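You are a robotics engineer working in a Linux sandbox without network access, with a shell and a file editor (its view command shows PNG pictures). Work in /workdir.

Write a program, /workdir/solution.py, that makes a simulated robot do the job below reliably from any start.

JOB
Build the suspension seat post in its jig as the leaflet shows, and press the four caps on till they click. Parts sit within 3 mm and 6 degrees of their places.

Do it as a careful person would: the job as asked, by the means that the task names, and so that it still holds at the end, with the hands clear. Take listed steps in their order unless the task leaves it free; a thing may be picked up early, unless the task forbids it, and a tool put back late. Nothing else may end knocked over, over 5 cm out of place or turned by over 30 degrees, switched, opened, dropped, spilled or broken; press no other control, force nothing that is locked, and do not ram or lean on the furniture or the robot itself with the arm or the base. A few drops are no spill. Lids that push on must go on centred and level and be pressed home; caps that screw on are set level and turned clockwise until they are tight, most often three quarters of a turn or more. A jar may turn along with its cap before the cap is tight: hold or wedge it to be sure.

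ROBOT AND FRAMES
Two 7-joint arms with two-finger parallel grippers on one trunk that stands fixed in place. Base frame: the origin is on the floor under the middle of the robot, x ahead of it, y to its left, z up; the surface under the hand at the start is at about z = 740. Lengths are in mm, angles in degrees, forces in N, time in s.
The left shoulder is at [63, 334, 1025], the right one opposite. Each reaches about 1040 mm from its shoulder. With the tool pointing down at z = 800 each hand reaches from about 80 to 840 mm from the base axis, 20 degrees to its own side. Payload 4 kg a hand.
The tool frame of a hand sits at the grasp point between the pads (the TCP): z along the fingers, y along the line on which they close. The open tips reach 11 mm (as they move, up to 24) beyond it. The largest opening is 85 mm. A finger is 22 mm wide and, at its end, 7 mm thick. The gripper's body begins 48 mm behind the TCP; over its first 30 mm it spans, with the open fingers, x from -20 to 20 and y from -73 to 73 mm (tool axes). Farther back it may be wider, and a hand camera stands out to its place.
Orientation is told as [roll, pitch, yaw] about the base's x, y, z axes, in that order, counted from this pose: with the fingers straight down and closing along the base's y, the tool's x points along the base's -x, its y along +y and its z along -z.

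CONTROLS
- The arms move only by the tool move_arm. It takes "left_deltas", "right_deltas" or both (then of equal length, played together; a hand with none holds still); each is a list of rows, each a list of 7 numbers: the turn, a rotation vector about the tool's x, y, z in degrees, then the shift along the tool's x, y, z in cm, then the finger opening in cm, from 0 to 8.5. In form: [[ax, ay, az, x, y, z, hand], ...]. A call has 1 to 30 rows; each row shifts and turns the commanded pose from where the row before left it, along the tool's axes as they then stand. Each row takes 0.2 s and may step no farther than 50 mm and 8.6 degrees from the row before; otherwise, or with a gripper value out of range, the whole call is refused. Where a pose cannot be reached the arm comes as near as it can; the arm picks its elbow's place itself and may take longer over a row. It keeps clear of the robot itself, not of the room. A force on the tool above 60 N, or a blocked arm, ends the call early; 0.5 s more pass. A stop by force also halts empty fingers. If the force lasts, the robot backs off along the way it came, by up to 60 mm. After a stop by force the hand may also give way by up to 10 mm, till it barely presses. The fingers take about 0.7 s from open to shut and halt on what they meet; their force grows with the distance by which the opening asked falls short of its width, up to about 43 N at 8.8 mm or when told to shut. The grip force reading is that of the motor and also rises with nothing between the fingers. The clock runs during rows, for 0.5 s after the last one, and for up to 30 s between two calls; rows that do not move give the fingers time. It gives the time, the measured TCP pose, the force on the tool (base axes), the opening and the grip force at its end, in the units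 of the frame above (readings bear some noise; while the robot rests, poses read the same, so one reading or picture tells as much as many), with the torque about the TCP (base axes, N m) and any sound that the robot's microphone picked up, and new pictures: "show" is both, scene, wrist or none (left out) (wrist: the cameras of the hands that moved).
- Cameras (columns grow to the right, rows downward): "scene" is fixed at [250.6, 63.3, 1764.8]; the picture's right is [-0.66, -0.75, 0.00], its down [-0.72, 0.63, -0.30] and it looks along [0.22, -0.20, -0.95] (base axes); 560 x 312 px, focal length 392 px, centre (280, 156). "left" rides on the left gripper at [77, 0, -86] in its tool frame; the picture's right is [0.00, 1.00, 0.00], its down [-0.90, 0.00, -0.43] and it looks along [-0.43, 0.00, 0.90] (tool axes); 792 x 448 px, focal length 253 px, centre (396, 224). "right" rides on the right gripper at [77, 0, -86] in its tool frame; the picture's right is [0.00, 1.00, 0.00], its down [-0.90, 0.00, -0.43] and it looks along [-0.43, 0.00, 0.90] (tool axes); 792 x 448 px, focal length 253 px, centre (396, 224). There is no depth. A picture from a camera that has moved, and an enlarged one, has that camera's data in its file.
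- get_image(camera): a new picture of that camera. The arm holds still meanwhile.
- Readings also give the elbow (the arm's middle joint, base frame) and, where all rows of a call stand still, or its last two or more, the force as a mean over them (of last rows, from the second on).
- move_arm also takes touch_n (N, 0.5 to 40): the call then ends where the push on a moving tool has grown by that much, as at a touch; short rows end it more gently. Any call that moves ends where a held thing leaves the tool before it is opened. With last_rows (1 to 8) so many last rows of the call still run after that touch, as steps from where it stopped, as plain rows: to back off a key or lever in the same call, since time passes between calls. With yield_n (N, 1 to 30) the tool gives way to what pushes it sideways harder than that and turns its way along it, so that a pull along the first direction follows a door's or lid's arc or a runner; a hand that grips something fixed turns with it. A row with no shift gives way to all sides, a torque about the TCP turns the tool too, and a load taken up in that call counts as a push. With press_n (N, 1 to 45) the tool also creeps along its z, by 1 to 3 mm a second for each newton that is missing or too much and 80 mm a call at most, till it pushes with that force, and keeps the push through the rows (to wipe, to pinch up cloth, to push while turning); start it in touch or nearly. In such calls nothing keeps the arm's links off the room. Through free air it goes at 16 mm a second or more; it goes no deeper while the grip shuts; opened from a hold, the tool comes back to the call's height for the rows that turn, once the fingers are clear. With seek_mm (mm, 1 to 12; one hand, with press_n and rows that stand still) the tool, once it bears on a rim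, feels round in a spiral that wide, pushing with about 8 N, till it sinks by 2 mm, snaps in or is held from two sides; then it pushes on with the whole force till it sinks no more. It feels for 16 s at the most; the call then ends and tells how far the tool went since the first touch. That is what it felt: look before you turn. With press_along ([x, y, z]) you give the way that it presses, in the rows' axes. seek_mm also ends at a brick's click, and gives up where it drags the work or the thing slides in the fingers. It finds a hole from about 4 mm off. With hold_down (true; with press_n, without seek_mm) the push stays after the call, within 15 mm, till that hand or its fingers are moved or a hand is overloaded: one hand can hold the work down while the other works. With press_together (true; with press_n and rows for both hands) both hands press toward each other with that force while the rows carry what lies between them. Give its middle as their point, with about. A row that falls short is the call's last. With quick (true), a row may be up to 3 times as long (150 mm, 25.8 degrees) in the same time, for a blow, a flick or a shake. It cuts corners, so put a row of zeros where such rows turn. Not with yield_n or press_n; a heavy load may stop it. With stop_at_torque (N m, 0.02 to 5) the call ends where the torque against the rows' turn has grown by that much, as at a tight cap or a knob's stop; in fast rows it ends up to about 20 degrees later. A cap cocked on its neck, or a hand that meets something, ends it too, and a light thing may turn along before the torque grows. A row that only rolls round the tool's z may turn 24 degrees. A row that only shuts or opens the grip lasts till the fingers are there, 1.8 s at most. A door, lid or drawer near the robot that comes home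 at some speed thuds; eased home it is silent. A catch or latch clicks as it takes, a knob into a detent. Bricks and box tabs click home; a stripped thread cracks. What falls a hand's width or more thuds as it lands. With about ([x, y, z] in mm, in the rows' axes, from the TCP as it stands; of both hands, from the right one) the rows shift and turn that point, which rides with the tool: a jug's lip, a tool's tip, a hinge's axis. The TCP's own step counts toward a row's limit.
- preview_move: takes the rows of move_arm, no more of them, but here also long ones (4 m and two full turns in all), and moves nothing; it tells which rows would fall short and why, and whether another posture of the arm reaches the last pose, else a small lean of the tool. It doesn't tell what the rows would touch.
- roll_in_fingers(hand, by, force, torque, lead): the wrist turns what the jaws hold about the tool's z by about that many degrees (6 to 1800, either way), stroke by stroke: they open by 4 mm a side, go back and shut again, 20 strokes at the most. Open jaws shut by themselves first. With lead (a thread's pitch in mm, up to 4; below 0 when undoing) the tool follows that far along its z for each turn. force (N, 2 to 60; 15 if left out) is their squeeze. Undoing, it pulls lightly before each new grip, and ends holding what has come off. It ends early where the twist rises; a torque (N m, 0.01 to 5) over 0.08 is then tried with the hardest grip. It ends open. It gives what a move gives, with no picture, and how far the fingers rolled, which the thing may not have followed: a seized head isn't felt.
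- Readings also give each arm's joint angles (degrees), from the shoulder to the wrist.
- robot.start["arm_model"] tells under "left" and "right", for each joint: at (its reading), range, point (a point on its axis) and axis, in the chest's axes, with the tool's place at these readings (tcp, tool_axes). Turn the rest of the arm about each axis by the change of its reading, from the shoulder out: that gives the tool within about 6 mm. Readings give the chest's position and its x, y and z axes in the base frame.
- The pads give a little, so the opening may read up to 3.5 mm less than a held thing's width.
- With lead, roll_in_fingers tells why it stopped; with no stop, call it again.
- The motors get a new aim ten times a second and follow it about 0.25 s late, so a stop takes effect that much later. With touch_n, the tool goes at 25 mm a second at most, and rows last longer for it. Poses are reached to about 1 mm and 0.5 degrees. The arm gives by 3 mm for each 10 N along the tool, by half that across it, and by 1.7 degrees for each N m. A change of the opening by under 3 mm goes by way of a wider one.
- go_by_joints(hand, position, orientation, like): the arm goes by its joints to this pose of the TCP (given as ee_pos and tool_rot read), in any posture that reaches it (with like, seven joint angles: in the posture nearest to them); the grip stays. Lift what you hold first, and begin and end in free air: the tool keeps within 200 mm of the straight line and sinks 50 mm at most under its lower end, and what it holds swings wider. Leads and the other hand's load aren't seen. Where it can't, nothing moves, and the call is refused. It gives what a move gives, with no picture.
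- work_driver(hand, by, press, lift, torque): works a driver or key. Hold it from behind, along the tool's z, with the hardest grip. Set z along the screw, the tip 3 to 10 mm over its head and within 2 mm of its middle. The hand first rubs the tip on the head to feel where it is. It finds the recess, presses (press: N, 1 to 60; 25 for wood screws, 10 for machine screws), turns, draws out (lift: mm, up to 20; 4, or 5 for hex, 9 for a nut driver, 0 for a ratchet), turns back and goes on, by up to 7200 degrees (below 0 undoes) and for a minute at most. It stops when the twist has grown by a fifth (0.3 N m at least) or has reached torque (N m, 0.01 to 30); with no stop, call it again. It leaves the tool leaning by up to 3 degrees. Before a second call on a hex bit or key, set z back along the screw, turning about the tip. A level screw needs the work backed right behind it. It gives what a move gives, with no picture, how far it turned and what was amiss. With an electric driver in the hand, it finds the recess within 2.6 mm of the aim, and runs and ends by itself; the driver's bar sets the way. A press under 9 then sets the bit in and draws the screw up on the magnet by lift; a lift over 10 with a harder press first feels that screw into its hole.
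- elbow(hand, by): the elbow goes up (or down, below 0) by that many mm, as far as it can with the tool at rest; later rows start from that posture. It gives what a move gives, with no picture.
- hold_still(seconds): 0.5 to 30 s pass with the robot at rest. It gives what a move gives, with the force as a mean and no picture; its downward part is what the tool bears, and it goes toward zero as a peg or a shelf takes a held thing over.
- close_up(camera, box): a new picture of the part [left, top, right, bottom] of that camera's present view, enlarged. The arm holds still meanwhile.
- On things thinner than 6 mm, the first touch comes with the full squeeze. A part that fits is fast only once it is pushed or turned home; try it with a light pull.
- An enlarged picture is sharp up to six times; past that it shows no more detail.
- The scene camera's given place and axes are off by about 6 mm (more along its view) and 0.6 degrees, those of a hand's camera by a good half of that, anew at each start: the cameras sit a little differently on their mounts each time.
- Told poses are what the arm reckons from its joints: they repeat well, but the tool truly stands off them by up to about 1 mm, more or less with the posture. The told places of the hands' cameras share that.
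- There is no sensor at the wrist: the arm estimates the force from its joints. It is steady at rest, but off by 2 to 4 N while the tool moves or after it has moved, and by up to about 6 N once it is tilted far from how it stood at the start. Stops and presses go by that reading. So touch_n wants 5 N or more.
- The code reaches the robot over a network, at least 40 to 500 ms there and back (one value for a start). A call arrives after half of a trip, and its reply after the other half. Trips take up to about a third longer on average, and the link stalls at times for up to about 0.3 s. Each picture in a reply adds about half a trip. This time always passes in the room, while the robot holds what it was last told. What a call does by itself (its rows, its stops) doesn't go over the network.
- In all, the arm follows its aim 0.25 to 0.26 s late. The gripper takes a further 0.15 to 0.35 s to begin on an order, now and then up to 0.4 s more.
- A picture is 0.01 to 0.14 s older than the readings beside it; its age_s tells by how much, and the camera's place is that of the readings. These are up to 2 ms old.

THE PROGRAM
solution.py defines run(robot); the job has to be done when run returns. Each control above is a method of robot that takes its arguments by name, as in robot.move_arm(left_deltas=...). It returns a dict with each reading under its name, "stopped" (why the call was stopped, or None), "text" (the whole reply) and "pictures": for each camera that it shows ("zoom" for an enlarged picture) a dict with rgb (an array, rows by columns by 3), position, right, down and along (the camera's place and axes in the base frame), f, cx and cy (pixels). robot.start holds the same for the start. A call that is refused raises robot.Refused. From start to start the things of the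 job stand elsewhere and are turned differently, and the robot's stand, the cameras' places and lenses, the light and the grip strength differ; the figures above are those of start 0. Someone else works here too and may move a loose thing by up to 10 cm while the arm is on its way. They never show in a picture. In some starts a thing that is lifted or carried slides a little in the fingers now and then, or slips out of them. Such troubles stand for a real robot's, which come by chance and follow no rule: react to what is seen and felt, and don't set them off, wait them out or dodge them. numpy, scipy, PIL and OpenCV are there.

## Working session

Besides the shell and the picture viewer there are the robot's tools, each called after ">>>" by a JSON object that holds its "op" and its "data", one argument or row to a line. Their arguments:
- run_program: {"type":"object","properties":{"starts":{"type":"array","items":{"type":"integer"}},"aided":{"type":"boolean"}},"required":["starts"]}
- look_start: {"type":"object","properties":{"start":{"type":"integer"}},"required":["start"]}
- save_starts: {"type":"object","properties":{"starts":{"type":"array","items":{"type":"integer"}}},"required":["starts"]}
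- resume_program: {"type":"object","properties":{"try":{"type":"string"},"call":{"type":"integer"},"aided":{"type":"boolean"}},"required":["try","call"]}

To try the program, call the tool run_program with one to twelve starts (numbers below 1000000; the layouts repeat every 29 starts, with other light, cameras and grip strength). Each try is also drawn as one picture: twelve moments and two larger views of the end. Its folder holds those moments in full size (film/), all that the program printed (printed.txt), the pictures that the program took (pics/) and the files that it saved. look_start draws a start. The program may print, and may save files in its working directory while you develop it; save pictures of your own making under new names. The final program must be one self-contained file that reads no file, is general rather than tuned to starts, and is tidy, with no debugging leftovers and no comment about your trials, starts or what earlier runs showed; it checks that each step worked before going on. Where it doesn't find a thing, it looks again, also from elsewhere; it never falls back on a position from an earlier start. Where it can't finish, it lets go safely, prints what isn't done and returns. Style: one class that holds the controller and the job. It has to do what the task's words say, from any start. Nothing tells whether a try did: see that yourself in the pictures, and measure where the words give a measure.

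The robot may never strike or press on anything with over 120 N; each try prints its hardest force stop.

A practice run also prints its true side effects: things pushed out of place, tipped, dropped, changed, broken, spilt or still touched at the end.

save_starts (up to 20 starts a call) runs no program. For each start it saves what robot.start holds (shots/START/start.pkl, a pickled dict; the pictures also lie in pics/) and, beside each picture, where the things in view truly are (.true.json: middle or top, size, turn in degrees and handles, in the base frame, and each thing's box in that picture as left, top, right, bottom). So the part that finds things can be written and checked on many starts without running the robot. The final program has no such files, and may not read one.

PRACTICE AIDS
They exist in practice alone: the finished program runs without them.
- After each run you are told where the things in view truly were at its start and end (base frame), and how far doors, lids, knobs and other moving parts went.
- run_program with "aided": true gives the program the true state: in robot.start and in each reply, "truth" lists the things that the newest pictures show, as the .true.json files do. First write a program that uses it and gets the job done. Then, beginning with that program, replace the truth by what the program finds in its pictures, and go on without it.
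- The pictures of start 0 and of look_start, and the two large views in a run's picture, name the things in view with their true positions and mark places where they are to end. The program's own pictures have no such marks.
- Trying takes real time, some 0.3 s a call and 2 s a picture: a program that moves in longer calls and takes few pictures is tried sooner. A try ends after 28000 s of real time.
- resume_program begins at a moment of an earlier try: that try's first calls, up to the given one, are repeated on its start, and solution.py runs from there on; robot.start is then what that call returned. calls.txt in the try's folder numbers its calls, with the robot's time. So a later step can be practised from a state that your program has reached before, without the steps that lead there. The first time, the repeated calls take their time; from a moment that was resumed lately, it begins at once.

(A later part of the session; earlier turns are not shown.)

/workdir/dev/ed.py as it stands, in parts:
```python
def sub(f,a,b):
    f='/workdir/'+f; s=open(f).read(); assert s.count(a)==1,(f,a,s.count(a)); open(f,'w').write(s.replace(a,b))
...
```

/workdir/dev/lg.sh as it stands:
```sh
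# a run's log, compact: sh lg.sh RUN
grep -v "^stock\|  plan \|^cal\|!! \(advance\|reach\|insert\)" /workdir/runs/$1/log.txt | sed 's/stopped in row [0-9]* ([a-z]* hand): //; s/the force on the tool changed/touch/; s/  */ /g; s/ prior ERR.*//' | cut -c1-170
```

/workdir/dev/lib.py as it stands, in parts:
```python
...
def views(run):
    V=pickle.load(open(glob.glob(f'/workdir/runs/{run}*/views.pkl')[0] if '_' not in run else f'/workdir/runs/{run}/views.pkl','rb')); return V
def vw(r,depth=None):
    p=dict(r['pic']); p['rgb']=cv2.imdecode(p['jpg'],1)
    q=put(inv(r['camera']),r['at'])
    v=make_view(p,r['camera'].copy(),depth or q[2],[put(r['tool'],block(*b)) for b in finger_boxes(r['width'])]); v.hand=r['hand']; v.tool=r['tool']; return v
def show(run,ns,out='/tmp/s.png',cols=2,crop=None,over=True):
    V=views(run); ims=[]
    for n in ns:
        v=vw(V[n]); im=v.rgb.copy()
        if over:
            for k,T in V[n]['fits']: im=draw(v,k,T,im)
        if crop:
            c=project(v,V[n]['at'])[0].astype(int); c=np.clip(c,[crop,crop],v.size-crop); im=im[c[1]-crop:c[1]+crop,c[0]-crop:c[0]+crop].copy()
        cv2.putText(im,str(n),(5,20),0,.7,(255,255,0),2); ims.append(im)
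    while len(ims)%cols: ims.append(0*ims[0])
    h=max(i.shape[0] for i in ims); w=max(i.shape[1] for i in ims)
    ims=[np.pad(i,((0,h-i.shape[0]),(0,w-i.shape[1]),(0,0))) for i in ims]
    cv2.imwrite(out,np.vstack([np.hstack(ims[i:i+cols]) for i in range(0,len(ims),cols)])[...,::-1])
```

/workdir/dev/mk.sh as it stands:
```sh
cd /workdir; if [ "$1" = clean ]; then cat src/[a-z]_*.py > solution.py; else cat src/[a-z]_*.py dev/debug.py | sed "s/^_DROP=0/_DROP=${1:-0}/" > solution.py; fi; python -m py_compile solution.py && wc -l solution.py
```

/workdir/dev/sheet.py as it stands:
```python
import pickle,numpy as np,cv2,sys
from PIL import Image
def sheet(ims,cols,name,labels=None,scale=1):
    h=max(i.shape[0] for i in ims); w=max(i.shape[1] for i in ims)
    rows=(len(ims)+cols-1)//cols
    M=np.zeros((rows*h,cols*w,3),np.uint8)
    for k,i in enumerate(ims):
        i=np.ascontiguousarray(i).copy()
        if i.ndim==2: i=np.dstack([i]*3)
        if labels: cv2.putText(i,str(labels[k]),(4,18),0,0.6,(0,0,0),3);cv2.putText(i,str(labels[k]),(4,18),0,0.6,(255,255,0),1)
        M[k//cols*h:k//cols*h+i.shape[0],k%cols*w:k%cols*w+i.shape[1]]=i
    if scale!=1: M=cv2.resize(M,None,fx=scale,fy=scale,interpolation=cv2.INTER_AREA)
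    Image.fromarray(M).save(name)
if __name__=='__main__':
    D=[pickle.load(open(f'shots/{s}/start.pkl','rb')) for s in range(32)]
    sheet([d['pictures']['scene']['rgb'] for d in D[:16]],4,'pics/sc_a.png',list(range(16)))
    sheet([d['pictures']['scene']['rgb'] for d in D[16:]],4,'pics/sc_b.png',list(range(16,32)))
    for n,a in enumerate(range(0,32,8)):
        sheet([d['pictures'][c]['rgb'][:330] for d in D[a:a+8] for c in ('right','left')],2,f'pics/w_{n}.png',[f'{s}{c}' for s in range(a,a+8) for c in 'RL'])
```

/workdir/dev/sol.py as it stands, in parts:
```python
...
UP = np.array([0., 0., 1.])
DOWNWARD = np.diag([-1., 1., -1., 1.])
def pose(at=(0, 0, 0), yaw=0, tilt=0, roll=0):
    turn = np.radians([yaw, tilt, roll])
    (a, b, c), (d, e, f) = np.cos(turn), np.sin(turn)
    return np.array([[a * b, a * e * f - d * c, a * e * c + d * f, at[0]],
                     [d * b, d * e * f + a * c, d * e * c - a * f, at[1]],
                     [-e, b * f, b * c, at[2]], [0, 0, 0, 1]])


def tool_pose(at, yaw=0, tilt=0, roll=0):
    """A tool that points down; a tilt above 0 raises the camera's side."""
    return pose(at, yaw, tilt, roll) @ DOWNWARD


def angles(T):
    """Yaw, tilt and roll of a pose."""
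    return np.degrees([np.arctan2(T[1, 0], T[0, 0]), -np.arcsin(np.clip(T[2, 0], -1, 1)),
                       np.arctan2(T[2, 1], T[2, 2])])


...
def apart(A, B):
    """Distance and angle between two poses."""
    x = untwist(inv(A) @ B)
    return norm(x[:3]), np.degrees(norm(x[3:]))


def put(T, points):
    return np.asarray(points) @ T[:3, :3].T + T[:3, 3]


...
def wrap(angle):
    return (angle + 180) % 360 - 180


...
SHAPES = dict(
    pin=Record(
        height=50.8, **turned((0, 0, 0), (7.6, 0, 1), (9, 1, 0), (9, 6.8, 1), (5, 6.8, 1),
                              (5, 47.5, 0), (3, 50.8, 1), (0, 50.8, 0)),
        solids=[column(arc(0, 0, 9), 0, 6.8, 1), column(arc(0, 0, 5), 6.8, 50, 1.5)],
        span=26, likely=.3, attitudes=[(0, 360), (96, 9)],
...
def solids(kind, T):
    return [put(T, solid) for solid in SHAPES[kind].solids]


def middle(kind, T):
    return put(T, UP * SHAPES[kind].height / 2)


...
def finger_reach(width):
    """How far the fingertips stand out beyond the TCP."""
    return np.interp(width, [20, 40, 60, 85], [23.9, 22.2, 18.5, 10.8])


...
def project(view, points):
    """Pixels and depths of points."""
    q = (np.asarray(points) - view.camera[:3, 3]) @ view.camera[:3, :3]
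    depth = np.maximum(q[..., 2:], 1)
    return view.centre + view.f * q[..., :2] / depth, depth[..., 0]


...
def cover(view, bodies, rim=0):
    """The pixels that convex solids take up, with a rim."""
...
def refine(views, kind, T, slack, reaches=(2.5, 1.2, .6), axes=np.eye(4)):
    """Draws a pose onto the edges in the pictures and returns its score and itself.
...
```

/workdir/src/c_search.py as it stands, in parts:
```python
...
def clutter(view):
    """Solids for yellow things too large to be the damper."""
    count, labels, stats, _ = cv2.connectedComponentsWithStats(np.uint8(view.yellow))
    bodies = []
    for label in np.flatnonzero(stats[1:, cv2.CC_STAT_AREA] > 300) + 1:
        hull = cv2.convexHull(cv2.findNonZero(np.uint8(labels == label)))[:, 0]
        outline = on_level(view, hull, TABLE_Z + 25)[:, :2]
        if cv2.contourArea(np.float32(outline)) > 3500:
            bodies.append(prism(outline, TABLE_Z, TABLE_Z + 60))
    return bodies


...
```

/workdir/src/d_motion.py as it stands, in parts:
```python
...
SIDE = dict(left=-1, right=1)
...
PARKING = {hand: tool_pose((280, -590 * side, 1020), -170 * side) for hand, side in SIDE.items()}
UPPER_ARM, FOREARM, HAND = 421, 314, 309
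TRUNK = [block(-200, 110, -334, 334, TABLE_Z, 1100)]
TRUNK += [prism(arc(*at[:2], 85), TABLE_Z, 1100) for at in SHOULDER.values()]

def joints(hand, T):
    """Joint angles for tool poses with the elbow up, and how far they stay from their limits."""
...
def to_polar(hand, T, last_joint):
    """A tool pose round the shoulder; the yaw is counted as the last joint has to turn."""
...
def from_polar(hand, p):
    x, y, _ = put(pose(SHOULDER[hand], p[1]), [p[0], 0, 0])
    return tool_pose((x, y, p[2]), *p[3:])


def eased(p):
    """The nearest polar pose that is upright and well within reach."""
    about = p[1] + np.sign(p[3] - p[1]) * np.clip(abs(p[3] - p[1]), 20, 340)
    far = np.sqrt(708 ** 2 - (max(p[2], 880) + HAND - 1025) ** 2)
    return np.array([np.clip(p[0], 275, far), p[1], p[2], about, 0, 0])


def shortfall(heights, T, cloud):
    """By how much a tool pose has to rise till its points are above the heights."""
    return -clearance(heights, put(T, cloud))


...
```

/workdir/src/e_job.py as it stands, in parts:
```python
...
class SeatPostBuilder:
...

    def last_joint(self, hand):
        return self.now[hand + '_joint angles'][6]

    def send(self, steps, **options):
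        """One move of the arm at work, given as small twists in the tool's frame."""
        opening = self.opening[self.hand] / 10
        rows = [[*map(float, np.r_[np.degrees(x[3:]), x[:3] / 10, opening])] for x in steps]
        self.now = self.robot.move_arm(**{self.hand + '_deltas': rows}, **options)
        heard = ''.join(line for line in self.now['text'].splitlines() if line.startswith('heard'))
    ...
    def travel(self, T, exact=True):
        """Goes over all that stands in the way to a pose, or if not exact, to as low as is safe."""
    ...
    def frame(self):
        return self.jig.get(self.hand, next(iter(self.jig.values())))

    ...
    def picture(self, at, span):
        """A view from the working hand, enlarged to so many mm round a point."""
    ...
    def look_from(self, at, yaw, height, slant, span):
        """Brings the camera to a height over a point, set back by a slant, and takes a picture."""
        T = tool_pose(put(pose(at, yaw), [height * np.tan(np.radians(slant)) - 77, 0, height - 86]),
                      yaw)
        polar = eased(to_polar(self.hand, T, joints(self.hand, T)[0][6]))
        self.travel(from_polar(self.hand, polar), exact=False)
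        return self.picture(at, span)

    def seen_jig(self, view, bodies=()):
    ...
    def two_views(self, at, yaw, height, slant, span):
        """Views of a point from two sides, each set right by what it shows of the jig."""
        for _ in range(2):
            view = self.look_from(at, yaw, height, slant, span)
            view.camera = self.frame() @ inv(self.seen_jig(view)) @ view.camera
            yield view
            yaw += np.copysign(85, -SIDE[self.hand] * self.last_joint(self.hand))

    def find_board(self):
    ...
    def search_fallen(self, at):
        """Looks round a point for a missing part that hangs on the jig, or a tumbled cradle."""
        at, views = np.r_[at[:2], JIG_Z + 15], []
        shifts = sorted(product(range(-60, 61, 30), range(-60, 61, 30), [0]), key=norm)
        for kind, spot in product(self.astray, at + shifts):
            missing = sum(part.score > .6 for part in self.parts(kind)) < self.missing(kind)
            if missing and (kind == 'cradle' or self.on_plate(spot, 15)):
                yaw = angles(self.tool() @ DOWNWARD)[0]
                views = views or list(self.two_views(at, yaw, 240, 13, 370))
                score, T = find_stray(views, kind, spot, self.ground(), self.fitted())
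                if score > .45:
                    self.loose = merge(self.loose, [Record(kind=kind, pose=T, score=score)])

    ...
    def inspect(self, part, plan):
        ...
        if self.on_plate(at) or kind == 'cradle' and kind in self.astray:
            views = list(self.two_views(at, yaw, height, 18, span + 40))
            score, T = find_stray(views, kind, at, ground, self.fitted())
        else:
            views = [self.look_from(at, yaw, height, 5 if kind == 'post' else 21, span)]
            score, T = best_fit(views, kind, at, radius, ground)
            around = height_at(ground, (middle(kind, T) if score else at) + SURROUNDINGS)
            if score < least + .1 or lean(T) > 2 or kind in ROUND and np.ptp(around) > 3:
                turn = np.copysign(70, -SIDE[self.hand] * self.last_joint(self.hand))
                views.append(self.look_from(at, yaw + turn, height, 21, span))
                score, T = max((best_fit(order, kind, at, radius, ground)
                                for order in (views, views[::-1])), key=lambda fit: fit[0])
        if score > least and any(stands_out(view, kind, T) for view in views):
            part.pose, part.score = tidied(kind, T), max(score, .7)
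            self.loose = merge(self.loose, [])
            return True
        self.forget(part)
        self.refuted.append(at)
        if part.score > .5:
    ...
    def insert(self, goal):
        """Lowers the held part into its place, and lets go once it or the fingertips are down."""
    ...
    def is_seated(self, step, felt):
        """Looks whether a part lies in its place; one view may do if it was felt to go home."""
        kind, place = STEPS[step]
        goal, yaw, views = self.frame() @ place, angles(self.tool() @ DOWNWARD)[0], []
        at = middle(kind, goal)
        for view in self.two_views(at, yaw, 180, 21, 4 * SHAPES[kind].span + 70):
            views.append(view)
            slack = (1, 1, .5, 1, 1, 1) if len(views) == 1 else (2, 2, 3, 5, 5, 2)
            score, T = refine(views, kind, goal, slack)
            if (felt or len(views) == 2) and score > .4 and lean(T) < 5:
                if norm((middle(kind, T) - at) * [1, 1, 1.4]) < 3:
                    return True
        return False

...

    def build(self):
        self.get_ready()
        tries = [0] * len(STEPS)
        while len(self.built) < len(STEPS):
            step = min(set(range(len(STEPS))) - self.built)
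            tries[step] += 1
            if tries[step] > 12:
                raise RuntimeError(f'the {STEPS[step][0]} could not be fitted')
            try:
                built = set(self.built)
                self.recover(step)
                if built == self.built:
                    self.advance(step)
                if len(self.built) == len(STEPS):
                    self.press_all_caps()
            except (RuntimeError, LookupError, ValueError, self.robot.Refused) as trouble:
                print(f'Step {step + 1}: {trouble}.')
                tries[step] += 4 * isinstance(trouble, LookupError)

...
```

```bash
cd /workdir && python - <<'EOF'
import sys; sys.path.insert(0,'dev')
from lib import *
V=views('020_start289835'); T=V[194]['fits'][-1][1]
ims=[]
for n in (27,28,47,48,193,194):
    v=vw(V[n]); c=project(v,middle('pin',T))[0].astype(int); c=np.clip(c,[150,130],v.size-[150,130])
    s,T2=refine([v],'pin',T,(1.5,1.5,.1,.1,.1,.1),(2,1.2,.6))
    print(n,v.hand,'%.2f'%s,middle('pin',T2)-middle('pin',T),'noise %.4f'%v.noise, 'grey %.2f'%v.grey[cover(v,solids('pin',T2))].mean(), v.camera[:3,3].round())
    im=v.rgb[c[1]-130:c[1]+130,c[0]-150:c[0]+150].copy(); cv2.putText(im,str(n),(5,20),0,.7,(255,255,0),2); ims.append(im)
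cv2.imwrite('/tmp/s.png',np.vstack([np.hstack(ims[:3]),np.hstack(ims[3:])])[...,::-1])
EOF
```

```text
27 left 0.00 [0. 0. 0.] noise 0.0544 grey 0.93 [ 454. -158.  963.]
28 left 0.60 [ 0.51 -0.29  0.  ] noise 0.0435 grey 0.95 [ 478. -237.  964.]
47 left 0.00 [-0.73  0.44 -0.  ] noise 0.0638 grey 0.90 [ 454. -155.  964.]
48 left 0.62 [ 0.89 -0.79  0.01] noise 0.0396 grey 0.95 [ 478. -235.  965.]
193 right 0.63 [-0.02 -0.   -0.  ] noise 0.0212 grey 0.95 [ 634. -177.  970.]
194 right 0.63 [-0.13  0.05 -0.  ] noise 0.0207 grey 0.97 [ 657. -259.  971.]
```

View /tmp/s.png

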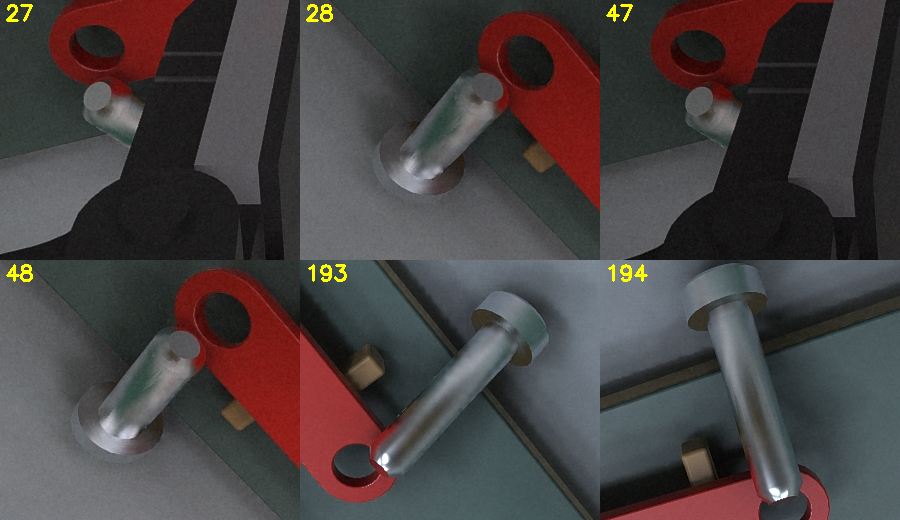

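```bash
cd /workdir && cp -r src /tmp/src_020 && python - <<'EOF'
import sys; sys.path.insert(0,'dev')
from ed import *
f='src/e_job.py'
sub(f,"""        T = tool_pose(put(pose(at, yaw), [height * np.tan(np.radians(slant)) - 77, 0, height - 86]),
                      yaw)
        polar = eased(to_polar(self.hand, T, joints(self.hand, T)[0][6]))
        self.travel(from_polar(self.hand, polar), exact=False)
        return self.picture(at, span)
""","""        self.travel(viewpoint(self.hand, at, yaw, height, slant), exact=False)
        return self.picture(at, span)
""")
sub(f,"""    def last_joint(self, hand):
        return self.now[hand + '_joint angles'][6]
""","""    def last_joint(self, hand):
        return self.now[hand + '_joint angles'][6]

    def yaw(self, turn=0):
        \"\"\"The tool's yaw, after a turn toward the middle of the last joint's range.\"\"\"
        turn = np.copysign(turn, -SIDE[self.hand] * self.last_joint(self.hand))
        return angles(self.tool() @ DOWNWARD)[0] + turn
""")
sub(f,"""            yaw += np.copysign(85, -SIDE[self.hand] * self.last_joint(self.hand))
""","""            yaw = self.yaw(85)
""")
sub(f,"""                yaw = angles(self.tool() @ DOWNWARD)[0]
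                views = views or list(self.two_views(at, yaw, 240, 13, 370))
""","""                views = views or list(self.two_views(at, self.yaw(), 240, 13, 370))
""")
sub(f,"""                turn = np.copysign(70, -SIDE[self.hand] * self.last_joint(self.hand))
                views.append(self.look_from(at, yaw + turn, height, 21, span))
""","""                views.append(self.look_from(at, self.yaw(70), height, 21, span))
""")
sub(f,"""        yaw = angles(self.tool() @ DOWNWARD)[0]
        tool = tool_pose(put(goal, UP * (SHAPES['cap'].height + finger_reach(0))), yaw)
""","""        tool = tool_pose(put(goal, UP * (SHAPES['cap'].height + finger_reach(0))), self.yaw())
""")
sub(f,"""        goal, yaw, views = self.frame() @ place, angles(self.tool() @ DOWNWARD)[0], []
        at = middle(kind, goal)
        for view in self.two_views(at, yaw, 180, 21, 4 * SHAPES[kind].span + 70):
""","""        goal, views = self.frame() @ place, []
        at = middle(kind, goal)
        for view in self.two_views(at, self.yaw(), 180, 21, 4 * SHAPES[kind].span + 70):
""")
sub('src/d_motion.py',"""def shortfall(heights""",'''def viewpoint(hand, at, yaw, height, slant):
    """A tool pose within reach whose camera is at a height over a point, set back by a slant.

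    The yaw is changed as far as is needed to keep the point from behind the fingers.
    """
    options = []
    for turn in range(-180, 180, 15):
        offset = [height * np.tan(np.radians(slant)), 0, height] + CAMERA * [-1, 1, 1]
        T = tool_pose(put(pose(at, yaw + turn), offset), yaw + turn)
        T = from_polar(hand, eased(to_polar(hand, T, joints(hand, T)[0][6])))
        x, _, z = put(inv(T), at) - CAMERA
        hidden = max(0, np.degrees(np.arctan2(-x, z)) - max(slant, 21) - 3)
        options.append((abs(turn) + 100 * hidden, T))
    return min(options, key=lambda option: option[0])[1]


def shortfall(heights''')
sub('src/d_motion.py',"""UPPER_ARM, FOREARM, HAND = 421, 314, 309
""","""UPPER_ARM, FOREARM, HAND = 421, 314, 309
CAMERA = np.array([77, 0, -86])
""")
sub('src/d_motion.py',"""    options = []
    for turn in range(-180, 180, 15):
        offset = [height * np.tan(np.radians(slant)), 0, height] + CAMERA * [-1, 1, 1]
""","""    offset, options = [height * np.tan(np.radians(slant)), 0, height] + CAMERA * [-1, 1, 1], []
    for turn in range(-180, 180, 15):
""")
from lib import *
for hand,at in (('left',(596,-261,761)),('left',(450,0,761)),('left',(230,300,750)),('right',(790,-250,750)),('left',(787,256,746))):
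    out=[]
    for yaw in range(0,360,45):
        T=viewpoint(hand,np.array(at,float),yaw,205,21); q=put(inv(T),at)
        out.append((int(round(wrap(angles(T@DOWNWARD)[0]-yaw))),int(q[0]),int(q[1])))
    print(hand,at,out)
EOF
for s in 119843 204854 289835; do echo == $s; sh dev/lg.sh 020_start$s | grep -B4 -A5 "take .*did not close" | cut -c1-120; done
```

```text
left (596, -261, 761) [(45, 7, -109), (0, 7, -109), (0, 82, -72), (0, 109, 5), (0, 74, 81), (0, -4, 109), (-45, -4, 109), (-90, -4, 109)]
left (450, 0, 761) [(0, 1, 0), (0, 1, 0), (0, 1, 0), (0, 1, 0), (0, 1, 0), (0, 1, 0), (0, 1, 0), (-16, 1, 0)]
left (230, 300, 750) [(9, 98, 35), (0, 59, 85), (-15, 9, 104), (-60, 9, 104), (75, -3, -104), (30, -3, -104), (0, 23, -101), (0, 88, -56)]
right (790, -250, 750) [(-75, -4, 42), (30, -14, -40), (0, -3, -42), (0, 27, -32), (0, 42, -4), (0, 34, 25), (0, 6, 42), (-30, -4, 42)]
left (787, 256, 746) [(60, -14, -36), (15, -14, -36), (0, 5, -39), (0, 31, -23), (0, 39, 4), (0, 25, 29), (0, -2, 39), (-30, -12, 37)]
== 119843
DONE step 13 cap 659.8 click pic 69 0.83 cpu 128
 inspect cap pic 71 0.96 [339.8 197.6 752.3] [-48.3 -0. 0. ] 
 mv 675.5 {'touch_n': 8} [343.9, 198.4, 778.4] F [2.0, 1.3, 0.9] w 31.5 
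 REFUTED cap pic 73 0.25 [339.8 197.6 752.3] [ 0. -0. 0.] 
 !! take 683.8 the fingers did not close on the cap
 search_near 690.5 None
 search_fallen 690.5 None
 inspect cap pic 76 0.92 [427.9 230.5 752. ] [140. -0. 0.] 
 mv 703.6 {'touch_n': 8} [428.5, 230.5, 779.4] F [-0.2, 1.8, 1.7] w 30.8 
 took 705.0 17.8 [ 0.1 0. 27.6] [180. -0. 180.]
== 204854
DONE step 4 link 245.1 pic 31 0.69 cpu 63
 inspect link pic 32 0.80 [ 480.2 -224.5 761.4] [-0. -0. 0.1] 
 mv 253.4 {'touch_n': 8} [480.8, -217.1, 786.9] F [0.5, 0.6, 0.2] w 33.2 
 inspect link pic 33 0.76 [ 465.8 -224. 761.2] [179.9 -0. -0.1] 
 !! take 257.5 the fingers did not close on the link
 inspect link pic 34 0.73 [ 569.3 -226.1 761.5] [ 0.1 -0. 0.1] 
 inspect link pic 35 0.84 [ 570.9 -224.6 761.4] [-0.2 0. -0.1] 
 mv 281.5 {'touch_n': 8} [571.0, -220.1, 785.1] F [0.2, 1.1, 0.0] w 32.8 
 took 282.8 19.6 [-4.8 0. 23.9] [-90. -0. 180.]
 held link pic 36 0.76 shift [-0.1 0.3 0.1] turn [0. 0.1 0.3] prior 
== 289835
DONE step 10 link 1492.5 pic 219 0.74 cpu 466
 inspect cap pic 221 0.94 [463.7 344.2 752.2] [-86.7 -0. 0. ] 
 mv 1517.0 {'touch_n': 8} [464.1, 345.1, 778.8] F [-0.7, 0.5, 0.9] w 31.6 
 REFUTED cap pic 223 0.21 [463.7 344.2 752.2] [ 0. -0. 0.] 
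 !! take 1524.0 the fingers did not close on the cap
 search_near 1531.9 None
 search_fallen 1531.9 None
 inspect cap pic 226 0.94 [433.3 292.6 752. ] [-112.1 -0. 0. ] 
 mv 1542.7 {'touch_n': 8} [435.0, 291.0, 779.2] F [-0.5, 0.2, 0.4] w 30.8 
 took 1544.0 17.6 [ 0.6 0. 27.3] [180. -6. 180.]
```

```bash
cd /workdir && python - <<'EOF'
import sys; sys.path.insert(0,'dev')
from lib import *
def old(hand,at,yaw,height,slant):
    T=tool_pose(put(pose(at,yaw),[height*np.tan(np.radians(slant))-77,0,height-86]),yaw)
    return from_polar(hand,eased(to_polar(hand,T,joints(hand,T)[0][6])))
n=ch=0
for x in range(330,531,50):
  for y in range(-172,79,50):
    jig=pose((x,y,766))
    for hand in SIDE:
        side=-SIDE[hand]; sw=to_polar(hand,jig,0)[1]
        L=[('sweep',put(jig,[80,22+side*k,-14]),side*90,400,9) for k in (400,240,80)]
        L+=[('cal',jig[:3,3],sw+side*a,h,s) for a,h,s in ((100,200,20),(180,260,25),(180,170,8),(260,200,20))]
        for name,*a in L:
            d=apart(old(hand,*a),viewpoint(hand,*a)); n+=1
            if d[0]>.1 or d[1]>.1: ch+=1; print(x,y,hand,name,a[2:],np.round(d))
print(ch,'of',n)
EOF
awk 'length>100{print FILENAME": "FNR": "$0}' src/*.py; grep -n "77\|86" src/e_job.py src/d_motion.py
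```

```text
330 -172 right cal [170, 8] [ 90. 180.]
1 of 420
src/d_motion.py:9:CAMERA = np.array([77, 0, -86])
```

```bash
cd /workdir && sh dev/mk.sh clean && python - <<'EOF'
import ast,re,collections
src=open('solution.py').read(); t=ast.parse(src)
words=collections.Counter(re.findall(r'[A-Za-z_]\w*',src))
defs=[n.name for n in ast.walk(t) if isinstance(n,(ast.FunctionDef,ast.ClassDef))]
defs+=[x.id for n in t.body if isinstance(n,ast.Assign) for g in n.targets for x in ast.walk(g) if isinstance(x,ast.Name)]
defs+=[a.asname or a.name for n in t.body if isinstance(n,(ast.Import,ast.ImportFrom)) for a in n.names]
print('unused:',[d for d in defs if words[d]<2])
for fn in ast.walk(t):
    if isinstance(fn,ast.FunctionDef):
        names=[x for x in ast.walk(fn) if isinstance(x,ast.Name)]
        st={x.id for x in names if isinstance(x.ctx,ast.Store)}|{a.arg for a in fn.args.args}
        ld={x.id for x in names if isinstance(x.ctx,ast.Load)}
        u=st-ld-{'_','self'}
        if u: print(fn.name,u)
print('classes:',[n.name for n in t.body if isinstance(n,ast.ClassDef)])
import builtins
top=set(defs)|set(dir(builtins))
for fn in ast.walk(t):
    if isinstance(fn,ast.FunctionDef):
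        loc={x.id for x in ast.walk(fn) if isinstance(x,ast.Name) and isinstance(x.ctx,ast.Store)}|{a.arg for x in ast.walk(fn) if isinstance(x,ast.arguments) for a in x.args+[y for y in (x.vararg,x.kwarg) if y]}|{x.name for x in ast.walk(fn) if isinstance(x,ast.ExceptHandler)}
        u={x.id for x in ast.walk(fn) if isinstance(x,ast.Name)}-loc-top
        if u: print('free',fn.name,u)
EOF
grep -n "open(\|pickle\|truth\|print(" solution.py; grep -n "#" solution.py | grep -v -- "-----" | cut -c1-130
```

```text
1657 solution.py
unused: ['__init__']
clutter {'count'}
classes: ['SeatPostBuilder']
free errors {'mount', 'samples', 'level'}
1638:                print(f'Step {step + 1}: {trouble}.')
1644:            print('The seat post is built and its four caps are on.')
1647:            print(f'Not finished: {trouble}. Still to be fitted: {left}.')
1653:            print(f'The arm is not parked: {trouble}.')
148:# The work board and what is fixed on it, in the jig's frame.
183:# height; edges or profile as seen; convex solids; attitudes (tilt, step of yaw) in which it rests
323:# Palm, body, camera, cable box and wrist in the tool's frame.
782:            if kind == 'pin' and 0 < score < .45:  # a faint pin still fills its outline with edges
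924:# A part is fitted with the first of its grips; the others serve to free it or turn it over.
938:# The tilts with which a part may be left on the board between two grips.
942:# The leaflet's steps: each part's place in the jig's frame.
1090:        self.jig = {}          # the jig's pose as each arm reckons it
1091:        self.hand = None       # the arm at work; the other one is parked
1092:        self.held = None       # the part in its fingers
1095:        self.loose = []        # parts seen lying about, the clearest first
1096:        self.refuted = []      # sightings that a close look did not bear out
1097:        self.hints = []        # places near which a part went astray
1098:        self.astray = set()    # the kinds of such parts
1099:        self.failed = []       # tool poses of grips that came to nothing
1100:        self.built = set()     # the steps that are done
1101:        self.clicked = False   # whether the latest push brought a click, and no pop after it
```

```bash
cd /workdir && python - <<'EOF'
import sys; sys.path.insert(0,'dev')
from ed import *
sub('src/c_search.py',"    count, labels, stats, _ = cv2","    _, labels, stats, _ = cv2")
sub('src/e_job.py',"""    def build(self):
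""","""    def build(self):
        \"\"\"Works through the leaflet; a fruitless search of the table counts as five tries.\"\"\"
""")
print([29*(13001+1709*i)+l for i,l in enumerate([9,28,2,14,25,20,22,0,16,24,11,7])])
EOF
sh dev/mk.sh clean; md5sum solution.py
```

```text
[377038, 426618, 476153, 525726, 575298, 624854, 674417, 723956, 773533, 823102, 872650, 922207]
1658 solution.py
48d1f02a6ff0f7d490d5d5afa126385a  solution.py
```

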